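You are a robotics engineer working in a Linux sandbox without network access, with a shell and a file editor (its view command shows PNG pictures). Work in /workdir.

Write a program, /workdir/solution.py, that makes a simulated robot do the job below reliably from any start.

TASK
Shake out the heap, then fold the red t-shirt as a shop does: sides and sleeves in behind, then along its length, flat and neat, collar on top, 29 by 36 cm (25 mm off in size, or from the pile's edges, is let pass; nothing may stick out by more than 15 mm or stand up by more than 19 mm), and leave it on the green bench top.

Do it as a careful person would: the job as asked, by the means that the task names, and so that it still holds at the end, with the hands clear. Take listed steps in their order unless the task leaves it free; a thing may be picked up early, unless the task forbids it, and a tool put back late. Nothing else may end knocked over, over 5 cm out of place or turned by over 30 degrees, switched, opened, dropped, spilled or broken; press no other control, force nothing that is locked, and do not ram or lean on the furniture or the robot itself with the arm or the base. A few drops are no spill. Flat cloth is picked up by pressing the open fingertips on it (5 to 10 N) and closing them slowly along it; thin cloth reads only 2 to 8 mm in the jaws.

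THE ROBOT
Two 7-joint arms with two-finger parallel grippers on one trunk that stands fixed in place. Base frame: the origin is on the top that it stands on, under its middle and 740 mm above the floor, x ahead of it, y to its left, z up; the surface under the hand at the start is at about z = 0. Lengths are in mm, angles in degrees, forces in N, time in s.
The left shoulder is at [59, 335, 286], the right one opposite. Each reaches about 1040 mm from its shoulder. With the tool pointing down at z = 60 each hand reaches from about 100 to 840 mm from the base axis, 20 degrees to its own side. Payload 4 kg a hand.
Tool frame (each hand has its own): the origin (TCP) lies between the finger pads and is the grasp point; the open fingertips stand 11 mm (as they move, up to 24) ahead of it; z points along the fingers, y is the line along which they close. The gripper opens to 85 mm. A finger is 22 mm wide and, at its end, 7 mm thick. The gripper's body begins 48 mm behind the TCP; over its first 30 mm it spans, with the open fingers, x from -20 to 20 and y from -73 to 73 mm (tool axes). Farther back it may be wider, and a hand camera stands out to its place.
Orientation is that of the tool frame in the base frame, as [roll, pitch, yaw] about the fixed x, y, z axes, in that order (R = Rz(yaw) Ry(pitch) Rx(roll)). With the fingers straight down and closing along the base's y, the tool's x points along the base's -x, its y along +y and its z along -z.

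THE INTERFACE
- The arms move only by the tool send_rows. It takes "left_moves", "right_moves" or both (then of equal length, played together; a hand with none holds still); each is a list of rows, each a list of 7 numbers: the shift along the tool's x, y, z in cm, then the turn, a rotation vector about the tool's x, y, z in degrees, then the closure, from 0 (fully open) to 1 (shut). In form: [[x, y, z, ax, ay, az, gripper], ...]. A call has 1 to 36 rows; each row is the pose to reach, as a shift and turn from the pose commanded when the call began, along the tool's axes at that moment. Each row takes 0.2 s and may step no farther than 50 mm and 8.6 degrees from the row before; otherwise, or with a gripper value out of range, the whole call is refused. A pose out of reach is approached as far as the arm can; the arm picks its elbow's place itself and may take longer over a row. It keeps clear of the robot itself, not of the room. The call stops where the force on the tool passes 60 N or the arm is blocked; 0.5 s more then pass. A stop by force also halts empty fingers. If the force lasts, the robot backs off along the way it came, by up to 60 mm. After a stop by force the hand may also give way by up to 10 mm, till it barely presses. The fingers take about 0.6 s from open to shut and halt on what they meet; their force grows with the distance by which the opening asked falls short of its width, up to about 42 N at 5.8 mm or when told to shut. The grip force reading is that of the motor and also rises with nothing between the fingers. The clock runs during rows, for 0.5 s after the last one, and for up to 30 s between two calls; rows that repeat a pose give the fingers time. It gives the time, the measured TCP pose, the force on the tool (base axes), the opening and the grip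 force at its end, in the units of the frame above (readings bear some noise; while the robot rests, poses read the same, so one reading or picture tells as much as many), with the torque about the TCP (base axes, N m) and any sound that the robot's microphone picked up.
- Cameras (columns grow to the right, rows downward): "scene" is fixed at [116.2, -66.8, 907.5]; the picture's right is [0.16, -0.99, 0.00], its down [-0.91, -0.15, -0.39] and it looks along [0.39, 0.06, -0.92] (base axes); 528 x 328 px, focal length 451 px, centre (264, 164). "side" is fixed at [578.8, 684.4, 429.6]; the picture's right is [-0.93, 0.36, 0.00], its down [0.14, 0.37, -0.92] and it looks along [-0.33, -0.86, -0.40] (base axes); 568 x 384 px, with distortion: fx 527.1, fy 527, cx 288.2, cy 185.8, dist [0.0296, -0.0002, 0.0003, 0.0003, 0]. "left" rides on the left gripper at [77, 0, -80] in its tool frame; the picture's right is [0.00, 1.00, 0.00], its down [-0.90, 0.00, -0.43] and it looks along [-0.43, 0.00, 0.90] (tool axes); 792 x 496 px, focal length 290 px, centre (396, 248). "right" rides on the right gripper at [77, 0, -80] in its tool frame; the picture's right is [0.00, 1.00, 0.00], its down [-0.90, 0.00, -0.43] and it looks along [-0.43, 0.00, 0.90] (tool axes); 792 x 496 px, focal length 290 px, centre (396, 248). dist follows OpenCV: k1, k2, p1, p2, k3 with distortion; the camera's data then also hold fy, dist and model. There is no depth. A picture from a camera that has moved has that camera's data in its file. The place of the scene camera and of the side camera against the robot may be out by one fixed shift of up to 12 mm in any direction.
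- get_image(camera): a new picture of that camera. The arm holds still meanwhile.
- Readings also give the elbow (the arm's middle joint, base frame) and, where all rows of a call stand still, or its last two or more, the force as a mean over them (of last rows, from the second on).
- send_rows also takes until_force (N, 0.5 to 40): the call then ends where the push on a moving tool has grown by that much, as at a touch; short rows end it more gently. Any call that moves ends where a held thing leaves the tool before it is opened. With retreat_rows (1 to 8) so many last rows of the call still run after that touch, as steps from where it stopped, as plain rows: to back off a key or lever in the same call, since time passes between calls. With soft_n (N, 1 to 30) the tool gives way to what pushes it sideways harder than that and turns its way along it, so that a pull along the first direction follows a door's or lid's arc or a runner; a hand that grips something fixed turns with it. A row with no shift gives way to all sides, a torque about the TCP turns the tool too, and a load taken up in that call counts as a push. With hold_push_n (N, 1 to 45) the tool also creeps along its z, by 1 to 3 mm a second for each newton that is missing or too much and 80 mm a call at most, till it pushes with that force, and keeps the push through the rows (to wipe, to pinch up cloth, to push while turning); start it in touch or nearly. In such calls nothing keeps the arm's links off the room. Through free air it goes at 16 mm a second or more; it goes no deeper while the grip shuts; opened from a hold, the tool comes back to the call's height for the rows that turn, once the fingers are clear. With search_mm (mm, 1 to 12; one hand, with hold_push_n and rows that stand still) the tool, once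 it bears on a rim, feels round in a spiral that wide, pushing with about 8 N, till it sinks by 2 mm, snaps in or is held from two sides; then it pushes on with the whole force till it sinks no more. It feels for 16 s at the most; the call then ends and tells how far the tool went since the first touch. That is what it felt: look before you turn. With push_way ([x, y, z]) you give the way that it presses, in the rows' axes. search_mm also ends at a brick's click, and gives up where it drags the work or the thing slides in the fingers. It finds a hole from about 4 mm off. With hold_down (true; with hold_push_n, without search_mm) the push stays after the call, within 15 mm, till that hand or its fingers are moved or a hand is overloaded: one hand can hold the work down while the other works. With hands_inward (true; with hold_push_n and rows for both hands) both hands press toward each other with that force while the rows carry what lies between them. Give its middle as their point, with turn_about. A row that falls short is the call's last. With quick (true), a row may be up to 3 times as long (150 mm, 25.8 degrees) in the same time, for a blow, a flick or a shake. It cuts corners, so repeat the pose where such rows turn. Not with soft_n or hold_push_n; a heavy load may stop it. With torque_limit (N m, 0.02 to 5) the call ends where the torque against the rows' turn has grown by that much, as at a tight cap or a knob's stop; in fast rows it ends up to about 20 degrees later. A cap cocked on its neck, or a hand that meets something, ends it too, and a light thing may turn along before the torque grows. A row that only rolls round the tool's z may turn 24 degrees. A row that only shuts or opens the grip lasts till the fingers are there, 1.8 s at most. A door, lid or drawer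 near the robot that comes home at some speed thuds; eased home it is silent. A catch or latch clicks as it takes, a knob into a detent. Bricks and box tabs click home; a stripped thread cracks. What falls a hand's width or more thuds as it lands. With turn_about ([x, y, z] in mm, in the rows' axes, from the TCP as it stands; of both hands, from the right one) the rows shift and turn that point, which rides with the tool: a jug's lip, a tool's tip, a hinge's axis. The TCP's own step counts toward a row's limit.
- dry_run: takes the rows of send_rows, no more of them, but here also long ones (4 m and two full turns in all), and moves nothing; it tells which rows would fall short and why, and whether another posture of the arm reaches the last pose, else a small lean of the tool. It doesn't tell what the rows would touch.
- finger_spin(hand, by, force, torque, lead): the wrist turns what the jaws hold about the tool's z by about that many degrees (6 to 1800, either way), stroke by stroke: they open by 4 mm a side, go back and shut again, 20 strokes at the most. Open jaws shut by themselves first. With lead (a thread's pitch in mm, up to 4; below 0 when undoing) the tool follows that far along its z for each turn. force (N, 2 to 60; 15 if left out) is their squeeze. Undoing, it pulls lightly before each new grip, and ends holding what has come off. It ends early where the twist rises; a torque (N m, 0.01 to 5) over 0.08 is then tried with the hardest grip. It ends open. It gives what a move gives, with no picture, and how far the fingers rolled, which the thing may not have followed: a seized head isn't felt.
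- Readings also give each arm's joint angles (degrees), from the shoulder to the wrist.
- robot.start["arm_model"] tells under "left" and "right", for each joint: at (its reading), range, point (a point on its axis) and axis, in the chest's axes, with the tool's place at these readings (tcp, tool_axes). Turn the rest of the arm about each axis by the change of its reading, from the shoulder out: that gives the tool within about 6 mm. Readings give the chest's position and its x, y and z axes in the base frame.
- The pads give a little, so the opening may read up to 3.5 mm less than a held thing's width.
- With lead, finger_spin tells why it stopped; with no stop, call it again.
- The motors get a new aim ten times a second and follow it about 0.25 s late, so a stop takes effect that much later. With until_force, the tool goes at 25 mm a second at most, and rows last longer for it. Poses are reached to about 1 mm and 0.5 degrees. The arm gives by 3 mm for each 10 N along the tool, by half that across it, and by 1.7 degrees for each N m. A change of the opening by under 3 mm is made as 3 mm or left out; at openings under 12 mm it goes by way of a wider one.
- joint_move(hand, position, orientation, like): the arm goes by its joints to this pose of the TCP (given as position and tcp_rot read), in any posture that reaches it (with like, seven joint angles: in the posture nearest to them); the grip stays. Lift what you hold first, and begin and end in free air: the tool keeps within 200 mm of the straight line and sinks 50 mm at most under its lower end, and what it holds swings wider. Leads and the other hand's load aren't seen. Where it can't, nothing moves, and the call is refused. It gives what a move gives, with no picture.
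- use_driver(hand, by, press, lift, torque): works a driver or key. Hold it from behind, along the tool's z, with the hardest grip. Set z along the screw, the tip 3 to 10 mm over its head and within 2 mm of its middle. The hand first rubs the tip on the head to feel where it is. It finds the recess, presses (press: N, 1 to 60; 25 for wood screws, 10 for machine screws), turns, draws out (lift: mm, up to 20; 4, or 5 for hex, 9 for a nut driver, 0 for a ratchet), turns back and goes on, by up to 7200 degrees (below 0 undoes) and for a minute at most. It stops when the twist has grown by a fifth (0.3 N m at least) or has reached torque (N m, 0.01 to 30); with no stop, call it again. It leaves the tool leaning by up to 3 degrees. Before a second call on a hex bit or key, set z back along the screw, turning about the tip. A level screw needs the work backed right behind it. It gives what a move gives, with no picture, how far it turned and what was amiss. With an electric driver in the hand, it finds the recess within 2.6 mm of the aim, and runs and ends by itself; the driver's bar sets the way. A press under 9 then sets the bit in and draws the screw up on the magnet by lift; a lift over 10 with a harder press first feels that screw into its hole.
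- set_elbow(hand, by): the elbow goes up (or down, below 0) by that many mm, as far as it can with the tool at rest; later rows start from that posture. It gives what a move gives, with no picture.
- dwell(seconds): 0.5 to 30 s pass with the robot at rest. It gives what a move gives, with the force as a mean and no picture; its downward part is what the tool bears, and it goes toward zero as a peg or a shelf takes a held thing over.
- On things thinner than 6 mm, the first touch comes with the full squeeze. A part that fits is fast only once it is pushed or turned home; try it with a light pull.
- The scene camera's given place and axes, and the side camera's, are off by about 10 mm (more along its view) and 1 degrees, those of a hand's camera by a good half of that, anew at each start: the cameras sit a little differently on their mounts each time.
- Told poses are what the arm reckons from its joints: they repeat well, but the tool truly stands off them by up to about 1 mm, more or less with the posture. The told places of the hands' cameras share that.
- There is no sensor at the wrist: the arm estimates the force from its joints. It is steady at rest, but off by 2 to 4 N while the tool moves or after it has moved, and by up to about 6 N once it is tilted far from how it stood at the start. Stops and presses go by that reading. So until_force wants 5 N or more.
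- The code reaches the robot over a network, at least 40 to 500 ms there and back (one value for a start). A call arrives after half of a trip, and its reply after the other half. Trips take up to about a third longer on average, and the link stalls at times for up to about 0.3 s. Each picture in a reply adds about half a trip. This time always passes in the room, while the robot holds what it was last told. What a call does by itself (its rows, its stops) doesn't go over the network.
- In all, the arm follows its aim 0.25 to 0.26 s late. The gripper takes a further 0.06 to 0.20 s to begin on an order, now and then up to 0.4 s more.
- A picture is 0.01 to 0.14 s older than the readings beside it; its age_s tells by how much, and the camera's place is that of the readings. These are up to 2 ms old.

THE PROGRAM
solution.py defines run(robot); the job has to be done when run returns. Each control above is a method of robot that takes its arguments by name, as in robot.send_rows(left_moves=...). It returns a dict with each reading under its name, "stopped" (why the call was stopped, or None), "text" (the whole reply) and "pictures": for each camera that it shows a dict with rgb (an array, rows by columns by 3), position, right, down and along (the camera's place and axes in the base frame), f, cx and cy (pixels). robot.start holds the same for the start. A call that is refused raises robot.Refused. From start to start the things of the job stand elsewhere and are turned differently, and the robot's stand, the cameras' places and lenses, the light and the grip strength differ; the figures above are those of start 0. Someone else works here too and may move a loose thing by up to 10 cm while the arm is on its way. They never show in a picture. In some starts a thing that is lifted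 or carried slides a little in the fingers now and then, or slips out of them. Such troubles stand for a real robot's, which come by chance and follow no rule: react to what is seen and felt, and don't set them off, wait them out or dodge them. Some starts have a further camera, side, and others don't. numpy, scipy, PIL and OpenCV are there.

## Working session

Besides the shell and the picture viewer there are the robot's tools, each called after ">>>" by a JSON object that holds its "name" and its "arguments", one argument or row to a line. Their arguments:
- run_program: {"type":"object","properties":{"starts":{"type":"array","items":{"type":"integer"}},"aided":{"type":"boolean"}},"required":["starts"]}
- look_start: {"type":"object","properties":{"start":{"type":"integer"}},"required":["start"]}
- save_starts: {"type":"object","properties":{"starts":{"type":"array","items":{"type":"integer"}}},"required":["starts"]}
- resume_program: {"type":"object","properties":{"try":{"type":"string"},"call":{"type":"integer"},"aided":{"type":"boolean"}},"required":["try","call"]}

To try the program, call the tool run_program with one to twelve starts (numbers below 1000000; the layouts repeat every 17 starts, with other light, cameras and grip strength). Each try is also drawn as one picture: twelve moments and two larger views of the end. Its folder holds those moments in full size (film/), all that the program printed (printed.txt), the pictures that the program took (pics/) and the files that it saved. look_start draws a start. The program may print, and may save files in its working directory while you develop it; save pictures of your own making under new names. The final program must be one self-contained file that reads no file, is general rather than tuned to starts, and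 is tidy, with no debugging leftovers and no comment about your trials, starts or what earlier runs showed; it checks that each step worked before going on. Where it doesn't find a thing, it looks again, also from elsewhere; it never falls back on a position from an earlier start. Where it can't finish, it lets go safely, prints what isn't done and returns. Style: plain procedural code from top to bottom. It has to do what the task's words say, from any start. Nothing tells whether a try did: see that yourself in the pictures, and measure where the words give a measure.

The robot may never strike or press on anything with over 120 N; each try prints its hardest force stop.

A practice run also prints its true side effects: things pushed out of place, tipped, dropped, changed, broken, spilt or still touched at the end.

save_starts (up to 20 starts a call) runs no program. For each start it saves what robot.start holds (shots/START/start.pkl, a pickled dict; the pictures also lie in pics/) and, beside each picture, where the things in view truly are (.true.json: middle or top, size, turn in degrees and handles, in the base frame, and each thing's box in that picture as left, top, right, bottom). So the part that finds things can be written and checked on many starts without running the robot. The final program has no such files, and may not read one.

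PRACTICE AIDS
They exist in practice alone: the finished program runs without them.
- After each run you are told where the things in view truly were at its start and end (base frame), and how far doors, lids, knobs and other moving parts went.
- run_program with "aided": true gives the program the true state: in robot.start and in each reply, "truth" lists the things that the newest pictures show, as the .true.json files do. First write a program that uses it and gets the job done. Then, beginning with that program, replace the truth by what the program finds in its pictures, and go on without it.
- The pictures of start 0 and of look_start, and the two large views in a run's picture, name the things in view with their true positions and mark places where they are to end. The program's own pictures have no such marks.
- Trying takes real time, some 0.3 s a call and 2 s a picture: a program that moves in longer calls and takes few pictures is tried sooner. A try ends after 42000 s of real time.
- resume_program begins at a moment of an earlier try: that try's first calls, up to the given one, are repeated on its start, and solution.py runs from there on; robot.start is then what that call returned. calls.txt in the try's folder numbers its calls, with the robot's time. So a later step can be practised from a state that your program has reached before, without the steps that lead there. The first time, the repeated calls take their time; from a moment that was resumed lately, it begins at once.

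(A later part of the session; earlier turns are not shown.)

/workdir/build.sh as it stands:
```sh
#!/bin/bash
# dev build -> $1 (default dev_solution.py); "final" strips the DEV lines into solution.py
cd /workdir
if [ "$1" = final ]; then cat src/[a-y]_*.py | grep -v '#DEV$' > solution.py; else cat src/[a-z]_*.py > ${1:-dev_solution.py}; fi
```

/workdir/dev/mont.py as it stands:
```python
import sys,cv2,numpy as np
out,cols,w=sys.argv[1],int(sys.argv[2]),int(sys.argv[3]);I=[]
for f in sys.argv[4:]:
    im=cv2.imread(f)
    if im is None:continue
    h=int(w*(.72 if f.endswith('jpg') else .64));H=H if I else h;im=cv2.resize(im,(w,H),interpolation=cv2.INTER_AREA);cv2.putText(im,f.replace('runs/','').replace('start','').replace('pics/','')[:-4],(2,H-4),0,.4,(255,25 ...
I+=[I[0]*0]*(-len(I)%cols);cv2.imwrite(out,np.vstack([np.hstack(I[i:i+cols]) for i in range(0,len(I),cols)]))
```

```bash
cd /workdir; ls dev; cat dev/m2.sh; cat dev/pl.py
```

```text
an1.py
base0.py
cloth.py
devlog.py
e2.py
e3.py
ed.py
fl.py
heaps
hm.py
jit.py
kin.py
kmock.py
m0.py
m2.sh
mock.py
mont.py
motion.py
pl.py
rect.py
src_wave2
src_wave3
sv.py
t1.py
t10.py
t11.py
t12.py
t13.py
t2.py
t3.py
t4.py
t5.py
t6.py
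t7.py
t8.py
t9.py
wave1.py
wave2.py
wave2_solution.py
x1.py
x2.py
x3.py
x4.py
x5.py
x6.py
x7.py
#!/bin/bash
# m2.sh "layout seed" ... : run mocks two at a time, print short logs
cd /workdir; ./build.sh
printf '%s\n' "$@" | xargs -P2 -I{} sh -c 'set -- {}; OMP_NUM_THREADS=1 OPENBLAS_NUM_THREADS=1 python3 dev/mock.py dev_solution.py $1 $2 > loc/o_$1_$2.txt 2>&1'
for a in "$@"; do set -- $a; echo "######## $a"; grep -E '^(frame|shift|joint_move|=====|TROUBLE|chord|fit|edge|side|strip|pile|neck|risk [0-9][0-9]|choose.*risk [1-9][0-9])' loc/$1_$2/log.txt | grep -v ^neck | cut -c1-${W:-150} | head -${N:-32}; grep -v holds loc/o_$1_$2.txt; done
"""planning-only harness: synthetic room for a layout"""
import sys,pickle,json,numpy as np,cv2,importlib.util,os
os.chdir('/tmp')
sp=importlib.util.spec_from_file_location('sol','/workdir/dev_solution.py');S=importlib.util.module_from_spec(sp);sp.loader.exec_module(S);S.log=lambda *a:None;W=S.W
LAY=[0,5,9,12,6,16,13,3,1,4,7,14]
def setup(n):
    d=pickle.load(open(f'/workdir/shots/{n}/start.pkl','rb'));b=json.load(open(f'/workdir/shots/{n}/pics/000_scene.true.json'))['things'][0]
    W.clear();W.update(reply=dict(d),cast={},fix={});S.load_arms(d);ang=S.wrap(b['yaw']-90);ax=S.axes_of(ang);c=ax@b['top'][:2]
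    W['bench']=B=dict(angle=ang,axes=ax,front=c[0]-390,wall=c[0]+390,right=c[1]-639,left=c[1]+639)
    back,left=np.moveaxis(S.GRID@ax.T,-1,0);strip=(back>B['front'])&(back<B['wall'])&(left>B['right']);W['top']=strip&(left<B['left']);W['area']=strip&(left<B['left']+85)
    free=(strip&(left<B['left']+60)&(np.hypot(back-B['wall']+263,left-B['left']+1140)>112)).astype(np.uint8)
    for x,y,r in((60,330,50),(60,-330,50),(0,0,60)):free[np.hypot(S.GRID[...,0]-x,S.GRID[...,1]-y)<r]=0
    W['room']=2*(cv2.distanceTransform(free,2,5)-cv2.distanceTransform(1-free,2,5))
def put(h,p,yaw,opening=85,lean=(0,0)):
    "teleport a hand"
    W['state'][h]=np.r_[p,yaw,opening,lean].astype(float);az=S.azimuth(h,p);W['reply'][h+'_joint angles']=[-az,18,0,58,0,98,float(S.wrap(az-yaw))]
    pl,t=S.tool_poses(h,np.tile(W['state'][h],(8,1)));W['reply'][h+'_joint angles']=S.follow(h,pl[None],t.as_matrix()[None])[0][0,-1]
def px(p):p=np.asarray(p,float);return np.int32(np.stack([240-p[...,1]/3.2,290-p[...,0]/3.2],-1))
def canvas(label):
    Y,X=np.meshgrid((240-np.arange(480))*3.2,(290-np.arange(360))*3.2);c=S.cell_of(np.dstack([X,Y]));im=np.where((W['room'][c]>0)[...,None],np.where(W['top'][c][...,None],[70,110,70],[40,70,110]),[30,30,30]).astype(np.uint8)
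    cv2.putText(im,label,(2,14),0,.5,(255,255,255));return im
def sheet(ims,cols=4):
    ims=ims+[ims[0]*0]*(-len(ims)%cols);cv2.imwrite('/workdir/v/a.png',np.vstack([np.hstack(ims[i:i+cols]) for i in range(0,len(ims),cols)]))
def shape(f,collar):
    if not collar:return S.spread(f['origin'][None],f['angle'],[(0,-395),(0,395),(460,170),(460,-170)])[0]
    return S.spread(f['origin'][None],f['angle'],np.c_[np.clip(S.OUTLINE[:,0]+145,0,f['extent']),collar*(360-S.OUTLINE[:,1])])[0]
def job(n):
    import time;setup(n);t=time.time();F={c:S.plan_frame(c) for c in(1,-1,0)};t=time.time()-t;im=canvas(f"{n}");L=S.plan_lane("left")
    for i,(c,col) in enumerate(((1,(80,80,255)),(-1,(255,200,80)),(0,(80,255,255)))):
        f=F[c];cv2.polylines(im,[px(shape(f,c))],True,col);cv2.putText(im,f"c{f['cost']:.0f} e{f['extent']:.0f} a{f['angle']:.0f} lim {f['limits']['left']} {f['limits']['right']} F3 {S.last_fold_cost(f['origin'][None],f['angle'],c or 1)[0]:.0f} o {f['origin']}",(30,14+14*i),0,.45,col)
    cv2.polylines(im,[px(S.spread(L['origin'][None],L['angle'],[(0,-420),(0,420)])[0])],False,(255,255,255));return im[:330],t
if __name__=='__main__':
    import multiprocessing as mp
    with mp.Pool(2) as p:R=p.map(job,LAY)
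    sheet([r[0] for r in R],3);print(R[0][1])
```

```bash
cd /workdir; ls runs/ | tail -8; ls runs/013_start26 runs/013_start29 | head -80; grep -E '^(frame|shift|=====|TROUBLE|chord|fit|edge|side|strip|pile|neck|hem slid)' runs/013_start26/log.txt | cut -c1-170; echo; grep -E '^(frame|shift|=====|TROUBLE|chord|fit|edge|side|strip|pile|neck|hem slid)' runs/013_start29/log.txt | cut -c1-170
```

```text
011_start11
012_start2
013_start17
013_start22
013_start23
013_start26
013_start29
013_start30
runs/013_start26:
calls.txt
film
film.png
log.txt
pics
printed.txt
s01.jpg
s02.jpg
s03.jpg
s04.jpg
s05.jpg
s06.jpg
s07.jpg
s08.jpg
s09.jpg
s10.jpg
s11.jpg
s12.jpg
s13.jpg
s14.jpg
s15.jpg
s16.jpg
solution.py

runs/013_start29:
calls.txt
film
film.png
log.txt
pics
printed.txt
s01.jpg
s02.jpg
s03.jpg
s04.jpg
s05.jpg
s06.jpg
s07.jpg
s08.jpg
s09.jpg
s10.jpg
s11.jpg
s12.jpg
s13.jpg
s14.jpg
s15.jpg
s16.jpg
s17.jpg
solution.py
frame 1 {'cost': 6, 'origin': [172, -148], 'angle': 9, 'extent': 511} [590, 495]
frame -1 {'cost': 49, 'origin': [238, 20], 'angle': -3, 'extent': 465} [455, 490]
frame 0 {'cost': 10, 'origin': [184, -136], 'angle': -6, 'extent': 548} [480, 555]
===== None 18.0
chord 487 False
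chord 482 False
chord 545 True
===== 0 161.0
fit [(529, np.float64(0.53), [17, 267, -476]), (447, np.float64(0.52), [169, 215, 190]), (223, np.float64(0.38), [140, 378, 112])]
chord 563 False
chord 615 True
===== 0 268.6
fit [(1429, np.float64(0.99), [127, 533, 72]), (253, np.float64(0.42), [63, 475, -249]), (165, np.float64(0.36), [33, 399, -351])]
neck -0.006
edge [-275, 391] bow 54 share 0.99
side 1 0.89 0.0 turn -157
side -1 1.0 0.0 turn 55

frame 1 {'cost': 133, 'origin': [226, 128], 'angle': 12, 'extent': 511} [555, 430]
frame -1 {'cost': 36, 'origin': [196, 296], 'angle': -15, 'extent': 511} [450, 590]
frame 0 {'cost': 13, 'origin': [196, 212], 'angle': -6, 'extent': 535} [465, 545]
===== None 23.1
chord 320 True
TROUBLE the way is not free
===== 0 114.6
fit [(372, np.float64(0.64), [131, 265, 277]), (261, np.float64(0.52), [17, 147, -189]), (102, np.float64(0.46), [226, -201, 370])]
chord 398 False
TROUBLE the way is not free
===== 0 188.0
fit [(593, np.float64(0.72), [59, 344, -126]), (528, np.float64(0.68), [113, 374, 275]), (79, np.float64(0.4), [284, -322, -14])]
chord 639 True
===== 0 260.8
fit [(717, np.float64(0.62), [137, 432, 490]), (383, np.float64(0.48), [2, 177, -130]), (348, np.float64(0.57), [210, -7, 509])]
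chord 633 True
```

```bash
cd /workdir; python3 dev/mont.py v/a.png 4 440 runs/013_start26/s*.jpg; cp v/a.png v/b.png; python3 dev/mont.py v/a.png 5 380 runs/013_start29/s*.jpg
```

```text
(no output)
```

View /workdir/v/b.png

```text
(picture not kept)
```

View /workdir/v/a.png

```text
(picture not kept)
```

```bash
cd /workdir; ./build.sh; timeout 300 python3 dev/pl.py; grep -E '^#' runs/013_start22/log.txt | awk '{print $1,$3,$5,$7,$9}' | column -c 200
```

```text
10.060254335403442bash: column: command not found
```

View /workdir/v/a.png

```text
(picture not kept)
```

```bash
cd /workdir; grep -E '^#' runs/013_start22/log.txt | awk '{printf "%s r%s c%s dt%s re%s | ", $1,$3,$5,$7,$9} NR%4==0{print ""}'; echo; for r in 26 29; do echo == $r; grep -B8 -A2 -E '^===== 0' runs/013_start$r/log.txt | grep -E '^ +(T|l|r) |^=====|^fit' | cut -c1-170; done
```

```text
#survey:526 r30 c6.8 dt6.8 re-0 | #survey:531 r11 c9.9 dt3.1 re16 | #survey:531 r22 c16.0 dt6.1 re33 | #survey:531 r11 c20.0 dt4.0 re24 | 
#travel:828 r13 c36.2 dt16.2 re103 | #reach_for:898 r4 c37.9 dt1.7 re9 | #pinch:932 r14 c43.9 dt6.0 re430 | #carry:817 r22 c49.3 dt5.4 re274 | 
#carry:817 r10 c52.1 dt2.8 re123 | #carry:817 r22 c58.0 dt5.9 re285 | #reach_for:898 r10 c62.1 dt4.1 re174 | #pinch:932 r12 c72.0 dt9.9 re437 | 
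#shake_out:1072 r8 c75.2 dt3.2 re166 | #shake_out:1073 r3 c77.4 dt2.2 re89 | #carry:817 r36 c86.3 dt8.9 re332 | #carry:817 r10 c89.0 dt2.7 re94 | 
#carry:817 r18 c94.3 dt5.3 re170 | #reach_for:898 r6 c96.8 dt2.5 re86 | #pinch:932 r12 c111.5 dt14.7 re552 | #carry:817 r15 c115.3 dt3.8 re126 | 
#carry:817 r1 c117.1 dt1.8 re50 | #carry:817 r1 c118.2 dt1.1 re34 | #carry:817 r1 c119.5 dt1.3 re35 | #carry:817 r1 c120.5 dt1.0 re28 | 
#carry:817 r1 c121.6 dt1.1 re32 | #carry:817 r1 c122.6 dt1.0 re29 | #carry:817 r1 c123.6 dt1.0 re29 | #carry:817 r10 c126.5 dt2.9 re80 | 
#shake_out:1069 r32 c133.8 dt7.3 re208 | #travel:828 r11 c137.7 dt3.9 re14 | #reach_for:898 r10 c143.7 dt6.0 re20 | #pinch:932 r12 c149.4 dt5.7 re106 | 
#carry:817 r17 c153.7 dt4.3 re109 | #carry:817 r10 c156.8 dt3.1 re90 | #carry:817 r1 c157.9 dt1.1 re28 | #carry:817 r1 c158.9 dt1.0 re23 | 
#carry:817 r1 c159.9 dt1.0 re24 | #hang_by_side:1124 r32 c167.9 dt8.0 re176 | #travel:828 r11 c171.7 dt3.8 re11 | #reach_for:898 r8 c177.3 dt5.6 re19 | 
#pinch:932 r12 c183.0 dt5.7 re130 | #carry:817 r14 c186.8 dt3.8 re87 | #carry:817 r10 c189.9 dt3.1 re57 | #hang_by_side:1124 r32 c197.3 dt7.4 re160 | 
#travel:828 r10 c200.3 dt3.0 re8 | #reach_for:898 r8 c206.1 dt5.8 re21 | #pinch:932 r12 c211.7 dt5.6 re100 | #carry:817 r14 c216.1 dt4.4 re114 | 
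#carry:817 r10 c219.1 dt3.0 re71 | #hang_by_side:1124 r32 c226.5 dt7.4 re161 | #travel:828 r10 c230.1 dt3.6 re9 | #reach_for:898 r8 c238.2 dt8.1 re35 | 
#pinch:932 r12 c243.6 dt5.4 re237 | #split:1420 r15 c248.1 dt4.5 re249 | #split:1420 r4 c251.1 dt3.0 re169 | #split:1420 r6 c254.5 dt3.4 re154 | 
#travel:828 r10 c257.7 dt3.2 re13 | #reach_for:898 r15 c274.5 dt16.8 re68 | #pinch:932 r12 c280.1 dt5.6 re176 | #carry:817 r13 c284.0 dt3.9 re149 | 
#split:1420 r5 c287.1 dt3.1 re129 | #split:1420 r4 c290.0 dt2.9 re123 | #split:1420 r5 c293.2 dt3.2 re116 | #travel:828 r15 c297.0 dt3.8 re17 | 

== 26
    T [[271, 139, 2], [536, -26, 6], [296, -506, 4], [547, -218, 1]] [255, -450, 8] 0.51 38.0
    l [445, 47, 450, -96, 85, 0, 0] F [0.9, -0.6, -0.5] w 85.2 q [30, 20, -10, 54, 4, 100, 57]
    r [519, -383, 450, -96, 85, 0, 0] F [0.0, -1.3, 0.4] w 85.2 q [-24, 20, -30, 56, 11, 100, -97]
    T [[271, 139, 2], [536, -26, 6], [296, -506, 4], [547, -218, 1]] [255, -450, 8] 0.51 38.0
===== 0 161.0
fit [(529, np.float64(0.53), [17, 267, -476]), (447, np.float64(0.52), [169, 215, 190]), (223, np.float64(0.38), [140, 378, 112])]
    T [[139, -511, 2], [418, -227, 1], [215, 234, 35], [610, -298, 2]] [518, 52, 2] 0.64 35.0
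    l [445, 47, 450, -96, 85, 0, 0] F [-0.6, -0.9, -1.4] w 84.8 q [43, 19, 12, 55, -4, 99, 63]
    r [519, -383, 450, -96, 85, 0, 0] F [-0.3, -0.1, 0.6] w 85.2 q [-38, 26, -61, 55, 26, 104, -108]
    T [[139, -511, 2], [418, -227, 1], [215, 234, 35], [610, -298, 2]] [518, 52, 2] 0.64 35.0
===== 0 268.6
fit [(1429, np.float64(0.99), [127, 533, 72]), (253, np.float64(0.42), [63, 475, -249]), (165, np.float64(0.36), [33, 399, -351])]
== 29
    T [[368, 139, 49], [252, 257, 2], [368, 140, 1], [335, 2, 72]] [285, 32, 46] 0.2 100.0
    l [516, 390, 450, 84, 85, 0, 0] F [-1.0, 1.2, -0.8] w 85.2 q [4, 17, 18, 58, -6, 99, -72]
    r [413, -22, 450, 84, 85, 0, 0] F [0.2, -0.2, 1.5] w 85.2 q [71, 21, 52, 57, -19, 102, 57]
    T [[368, 139, 49], [252, 257, 2], [368, 140, 1], [335, 2, 72]] [285, 32, 46] 0.2 100.0
===== 0 114.6
fit [(372, np.float64(0.64), [131, 265, 277]), (261, np.float64(0.52), [17, 147, -189]), (102, np.float64(0.46), [226, -201, 370])]
    l [516, 390, 450, 84, 85, 0, 0] F [-3.8, 2.8, -0.9] w 85.2 q [14, 18, 35, 58, -12, 100, -67]
    r [413, -22, 450, 84, 85, 0, 0] F [0.0, -1.6, -1.3] w 85.2 q [71, 22, 53, 57, -20, 102, 58]
    T [[334, 16, 80], [369, 56, 46], [277, 253, 1], [337, 98, 18]] [255, 272, 26] 0.18 130.0
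===== 0 188.0
fit [(593, np.float64(0.72), [59, 344, -126]), (528, np.float64(0.68), [113, 374, 275]), (79, np.float64(0.4), [284, -322, -14])]
    T [[185, -127, 53], [532, 39, 6], [340, 444, 27], [584, 142, 1]] [429, 474, 2] 0.54 60.0
    l [516, 390, 450, -96, 85, 0, 0] F [-2.5, 1.8, -0.7] w 85.2 q [-12, 17, -8, 57, 3, 100, 102]
    r [413, -22, 450, 84, 85, 0, 0] F [-1.1, -2.4, -1.2] w 85.2 q [73, 22, 57, 57, -22, 102, 59]
    T [[184, -127, 53], [532, 39, 6], [340, 444, 27], [584, 142, 1]] [429, 474, 2] 0.54 60.0
===== 0 260.8
fit [(717, np.float64(0.62), [137, 432, 490]), (383, np.float64(0.48), [2, 177, -130]), (348, np.float64(0.57), [210, -7, 509])]
```

```bash
cd /workdir; grep -n -E 'TROUBLE|^risk|^choose.*risk [1-9]' runs/013_start30/log.txt | head -12 | cut -c1-220; n=$(grep -n TROUBLE runs/013_start30/log.txt | head -1 | cut -d: -f1); sed -n "$((n-16)),$((n+14))p" runs/013_start30/log.txt | cut -c1-190; grep -h TS runs/013_start22/log.txt | tail -1 | cut -c1-900
```

```text
83:choose 1 of 4 risk 22 rows 48 left short 9 row 47 at [43, 148, 110, 102, 38, 0, 0] q [155, 11, 70, 141, -14, 43, -175]; left joint 7 0 row 38 at [92, 159, 23, 102, 0, 0, 0]; left room 2 row 44 at [43, 148, 8, 102, 38,
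118:risk 0 right room 14 row 0 at [605, -497, 590, -78, 0, 0, 0]
124:risk 3 right room 11 row 0 at [608, -512, 590, -78, 0, 0, 0]
134:risk 8 right short 12 row 2 at [602, -482, 480, -78, 0, 0, 0] q [-6, 11, 18, 66, -12, 74, -55]
139:risk 23 left short 9 row 33 at [33, 193, 110, 102, 38, 0, 0] q [161, 17, 75, 141, -16, 51, -175]; left joint 7 0 row 24 at [82, 204, 24, 102, 0, 0, 0]; left room 0 row 30 at [33, 193, 8, 102, 38, 0, 0]
144:choose 4 of 16 risk 5 rows 26 left short 5 row 2 at [78, 183, 146, 83, 43, 0, 0] q [154, -7, 68, 141, 7, 51, -175]; left joint 7 0 row 2 at [78, 183, 146, 83, 43, 0, 0]
145:risk 5 left short 5 row 2 at [78, 183, 146, 83, 43, 0, 0] q [154, -7, 68, 141, 7, 51, -175]; left joint 7 0 row 2 at [78, 183, 146, 83, 43, 0, 0]
150:TROUBLE an arm fell short
155:choose 4 of 16 risk 4 rows 24 left short 4 row 0 at [68, 185, 143, 87, 51, 1, 0] q [154, -2, 67, 141, 2, 51, -175]; left joint 7 0 row 0 at [68, 185, 143, 87, 51, 1, 0]
156:risk 4 left short 4 row 0 at [68, 185, 144, 87, 51, 1, 0] q [153, -2, 67, 141, 2, 51, -175]; left joint 7 0 row 0 at [68, 185, 144, 87, 51, 1, 0]
161:TROUBLE an arm fell short
166:choose 4 of 16 risk 4 rows 24 left short 4 row 0 at [68, 185, 143, 87, 51, 1, 0] q [154, -2, 68, 141, 3, 51, -175]; left joint 7 0 row 0 at [68, 185, 143, 87, 51, 1, 0]
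risk 8 right short 12 row 2 at [602, -482, 480, -78, 0, 0, 0] q [-6, 11, 18, 66, -12, 74, -55]
#carry:817 rows 6 clock 106.9 dt 4.3 real 152 miss 2 {'quick': True} 
    l [471, 274, 590, 102, 0, 0, 0] F [1.6, -0.5, -2.1] w 3.5 q [29, 2, 23, 51, -2, 102, -108]
    r [602, -482, 590, -78, 0, 0, 0] F [-2.2, 0.4, -0.1] w 3.2 q [-8, 18, 17, 36, -9, 95, -59]
    T [[462, 296, 597], [486, -44, 282], [610, -490, 593], [509, 33, 137]] [541, -311, 276] 0.13 621.0
risk 23 left short 9 row 33 at [33, 193, 110, 102, 38, 0, 0] q [161, 17, 75, 141, -16, 51, -175]; left joint 7 0 row 24 at [82, 204, 24, 102, 0, 0, 0]; left room 0 row 30 at [33, 193, 8, 102
#shake_out:1069 rows 34 clock 114.7 dt 7.8 real 266 miss 3  
    l [33, 193, 110, 102, 38, 0, 0] F [-0.6, -1.3, -1.4] w 38.0 q [158, 18, 72, 141, -16, 51, -176]
    r [198, -581, 110, -78, 38, 0, 0] F [-1.6, -1.2, -1.8] w 37.7 q [-47, 14, 17, 131, -7, 36, -9]
    T [[25, 173, 13], [330, -88, 2], [206, -583, 27], [507, 22, 1]] [452, -348, 2] 0.6 42.0
choose 4 of 16 risk 5 rows 26 left short 5 row 2 at [78, 183, 146, 83, 43, 0, 0] q [154, -7, 68, 141, 7, 51, -175]; left joint 7 0 row 2 at [78, 183, 146, 83, 43, 0, 0]
risk 5 left short 5 row 2 at [78, 183, 146, 83, 43, 0, 0] q [154, -7, 68, 141, 7, 51, -175]; left joint 7 0 row 2 at [78, 183, 146, 83, 43, 0, 0]
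#travel:828 rows 26 clock 115.8 dt 1.1 real 14 miss 517  
    l [53, 188, 136, 93, 85, 2, 0] F [-1.4, 0.0, -1.9] w 40.9 q [158, 8, 74, 141, -8, 50, -171]
    r [221, -561, 143, -78, 85, 0, 0] F [-2.8, -2.3, -1.1] w 40.9 q [-41, 10, 16, 129, -4, 42, -18]
    T [[25, 173, 13], [330, -88, 2], [206, -583, 27], [507, 22, 1]] [452, -348, 2] 0.6 42.0
TROUBLE an arm fell short
#let_go:988 rows 6 clock 117.1 dt 1.3 real 5 miss 67  
    l [53, 189, 132, 94, 50, 1, 0] F [1.5, 0.3, -1.2] w 59.2 q [161, 7, 75, 141, -6, 51, -174]
    r [221, -561, 144, -78, 50, 0, 0] F [-2.4, -3.1, -1.8] w 58.9 q [-41, 9, 17, 128, -4, 44, -18]
    T [[25, 173, 13], [330, -88, 2], [206, -583, 27], [507, 22, 1]] [452, -348, 2] 0.6 42.0
choose 4 of 16 risk 4 rows 24 left short 4 row 0 at [68, 185, 143, 87, 51, 1, 0] q [154, -2, 67, 141, 2, 51, -175]; left joint 7 0 row 0 at [68, 185, 143, 87, 51, 1, 0]
risk 4 left short 4 row 0 at [68, 185, 144, 87, 51, 1, 0] q [153, -2, 67, 141, 2, 51, -175]; left joint 7 0 row 0 at [68, 185, 144, 87, 51, 1, 0]
#travel:828 rows 24 clock 118.5 dt 1.4 real 5 miss 514  
    l [53, 186, 140, 93, 85, 3, 0] F [1.6, 0.3, -1.3] w 51.3 q [161, 7, 75, 141, -6, 51, -174]
    r [231, -552, 165, -78, 85, 0, 0] F [-3.2, -2.0, 0.2] w 51.6 q [-38, 7, 16, 127, -3, 46, -22]
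    T [[25, 173, 13], [330, -88, 2], [206, -583, 27], [507, 22, 1]] [452, -348, 2] 0.6 42.0
TROUBLE an arm fell short
#let_go:988 rows 6 clock 119.8 dt 1.3 real 4 miss 67  
    l [53, 189, 131, 93, 50, 1, 0] F [1.5, 0.3, -1.2] w 76.0 q [161, 7, 75, 141, -6, 51, -174]
    r [231, -552, 159, -78, 50, 0, 0] F [-2.9, -2.0, -0.6] w 76.8 q [-38, 7, 16, 126, -2, 47, -22]
    TS {'name': 'red t-shirt', 'centre': [402.0, 259.0, 12.0], 'corners': [[243.0, 139.0, 12.0], [506.0, 98.0, 18.0], [577.0, 409.0, 2.0], [297.0, 469.0, 14.0]], 'top_z': 47.0, 'own_corners': [[369.0, 456.0, 4.0], [518.0, 412.0, 13.0], [378.0, 248.0, 6.0], [455.0, 279.0, 10.0]], 'lies_open': 0.29, 'neck': [443.0, 406.0, 6.0]}
```

```bash
cd /workdir; for r in runs/013_start*; do echo "== $r"; awk '/^#pinch/{printf "%s rows %s dt %s re %s:", prev, $3, $7, $9; getline; printf " %s%s%s F%s w %s", $1,$3,$4,$12,$14; getline; if ($1=="r") printf " | %s F%s w %s", $1,$12,$14; print ""} /^(side|edge|chord|strip)/{prev=$1}' $r/log.txt | cut -c1-120; done; sed -n 1,30p runs/013_start22/calls.txt | cut -c1-160
```

```text
== runs/013_start17
 rows 14 dt 6.1 re 395: l175,19, F1.6] w 7.6
 rows 12 dt 6.5 re 303: r145,17, F-1.9] w 3.6
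chord rows 12 dt 5.8 re 223: l44,17, F-0.9] w 3.2
side rows 12 dt 11.0 re 289: l201,16, F-0.6] w 3.6 | r F-2.7] w 3.2
side rows 12 dt 5.9 re 98: l298,16, F-0.5] w 3.2 | r F-1.1] w 3.2
side rows 12 dt 10.6 re 274: l378,16, F-1.7] w 2.5 | r F-1.9] w 3.6
side rows 12 dt 20.3 re 603: l327,16, F-0.3] w 2.9 | r F-2.4] w 3.2
== runs/013_start22
 rows 14 dt 6.0 re 430: l238,19, F2.3] w 6.6
 rows 12 dt 9.9 re 437: r149,17, F0.8] w 4.5
chord rows 12 dt 14.7 re 552: l64,17, F-0.4] w 3.5
side rows 12 dt 5.7 re 106: l232,16, F0.2] w 3.8 | r F-0.5] w 3.5
side rows 12 dt 5.7 re 130: l278,16, F-0.5] w 3.5 | r F0.8] w 3.1
side rows 12 dt 5.6 re 100: l369,16, F-0.9] w 3.1 | r F0.3] w 3.8
edge rows 12 dt 5.4 re 237: l327,16, F1.2] w 2.8 | r F0.9] w 3.1
strip rows 12 dt 5.6 re 176: l-195,18, F-0.7] w 2.4 | r F1.0] w 3.1
== runs/013_start23
 rows 14 dt 10.1 re 479: l374,19, F0.1] w 3.1
 rows 12 dt 4.9 re 181: r-231,17, F-0.8] w 4.1
side rows 12 dt 10.4 re 377: l-62,16, F1.7] w 3.6 | r F-1.1] w 3.6
side rows 12 dt 9.9 re 282: l232,16, F-0.6] w 3.1 | r F-1.6] w 3.6
edge rows 12 dt 4.3 re 73: l103,16, F0.6] w 3.6 | r F-0.5] w 2.4
strip rows 12 dt 9.0 re 242: l186,18, F-0.2] w 2.9 | r F-0.2] w 3.6
== runs/013_start26
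 rows 14 dt 9.7 re 585: l218,19, F-1.9] w 7.6
 rows 12 dt 9.7 re 480: r-58,17, F0.1] w 7.2
chord rows 12 dt 9.9 re 324: l-149,17, F-1.2] w 3.6
chord rows 12 dt 5.0 re 139: r15,17, F-0.3] w 7.2
chord rows 14 dt 9.9 re 213: r176,19, F0.6] w 6.0
chord rows 12 dt 9.1 re 220: l108,17, F-1.2] w 6.4
chord rows 12 dt 9.4 re 326: r-70,17, F0.3] w 3.6
side rows 12 dt 9.5 re 231: l-93,16, F-2.9] w 3.6 | r F-0.4] w 4.4
== runs/013_start29
 rows 14 dt 5.9 re 388: l596,19, F3.0] w 4.3
 rows 13 dt 15.1 re 662: r348,17, F-1.6] w 3.1
chord rows 14 dt 5.8 re 164: l164,19, F0.1] w 7.2
chord rows 12 dt 7.5 re 226: r257,17, F-1.3] w 3.6
chord rows 14 dt 11.0 re 288: l234,19, F-0.8] w 5.5
chord rows 12 dt 5.3 re 363: r4,17, F-0.9] w 4.1
chord rows 14 dt 15.1 re 404: l130,19, F-2.1] w 3.6
chord rows 12 dt 10.6 re 292: r15,17, F-2.7] w 3.1
== runs/013_start30
 rows 14 dt 4.6 re 370: l169,19, F0.1] w 7.5
 rows 12 dt 5.5 re 261: r122,17, F-2.7] w 3.2
chord rows 12 dt 4.6 re 161: l35,17, F-1.9] w 3.5
1 6.8 s send_rows
2 9.9 s send_rows
3 10.2 s get_image
4 10.7 s get_image
5 16.0 s send_rows
6 16.3 s get_image
7 16.8 s get_image
8 20.0 s send_rows
9 20.3 s get_image
10 20.7 s get_image
11 36.2 s send_rows
12 37.9 s send_rows
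13 38.3 s get_image
14 43.9 s send_rows
15 49.3 s send_rows
16 52.1 s send_rows
17 58.0 s send_rows
18 58.3 s get_image
19 62.1 s send_rows
20 62.4 s get_image
21 72.0 s send_rows
22 75.2 s send_rows
23 77.4 s send_rows
24 86.3 s send_rows
25 89.0 s send_rows
26 94.3 s send_rows
27 94.6 s get_image
28 96.8 s send_rows
29 97.2 s get_image
30 111.5 s send_rows
```

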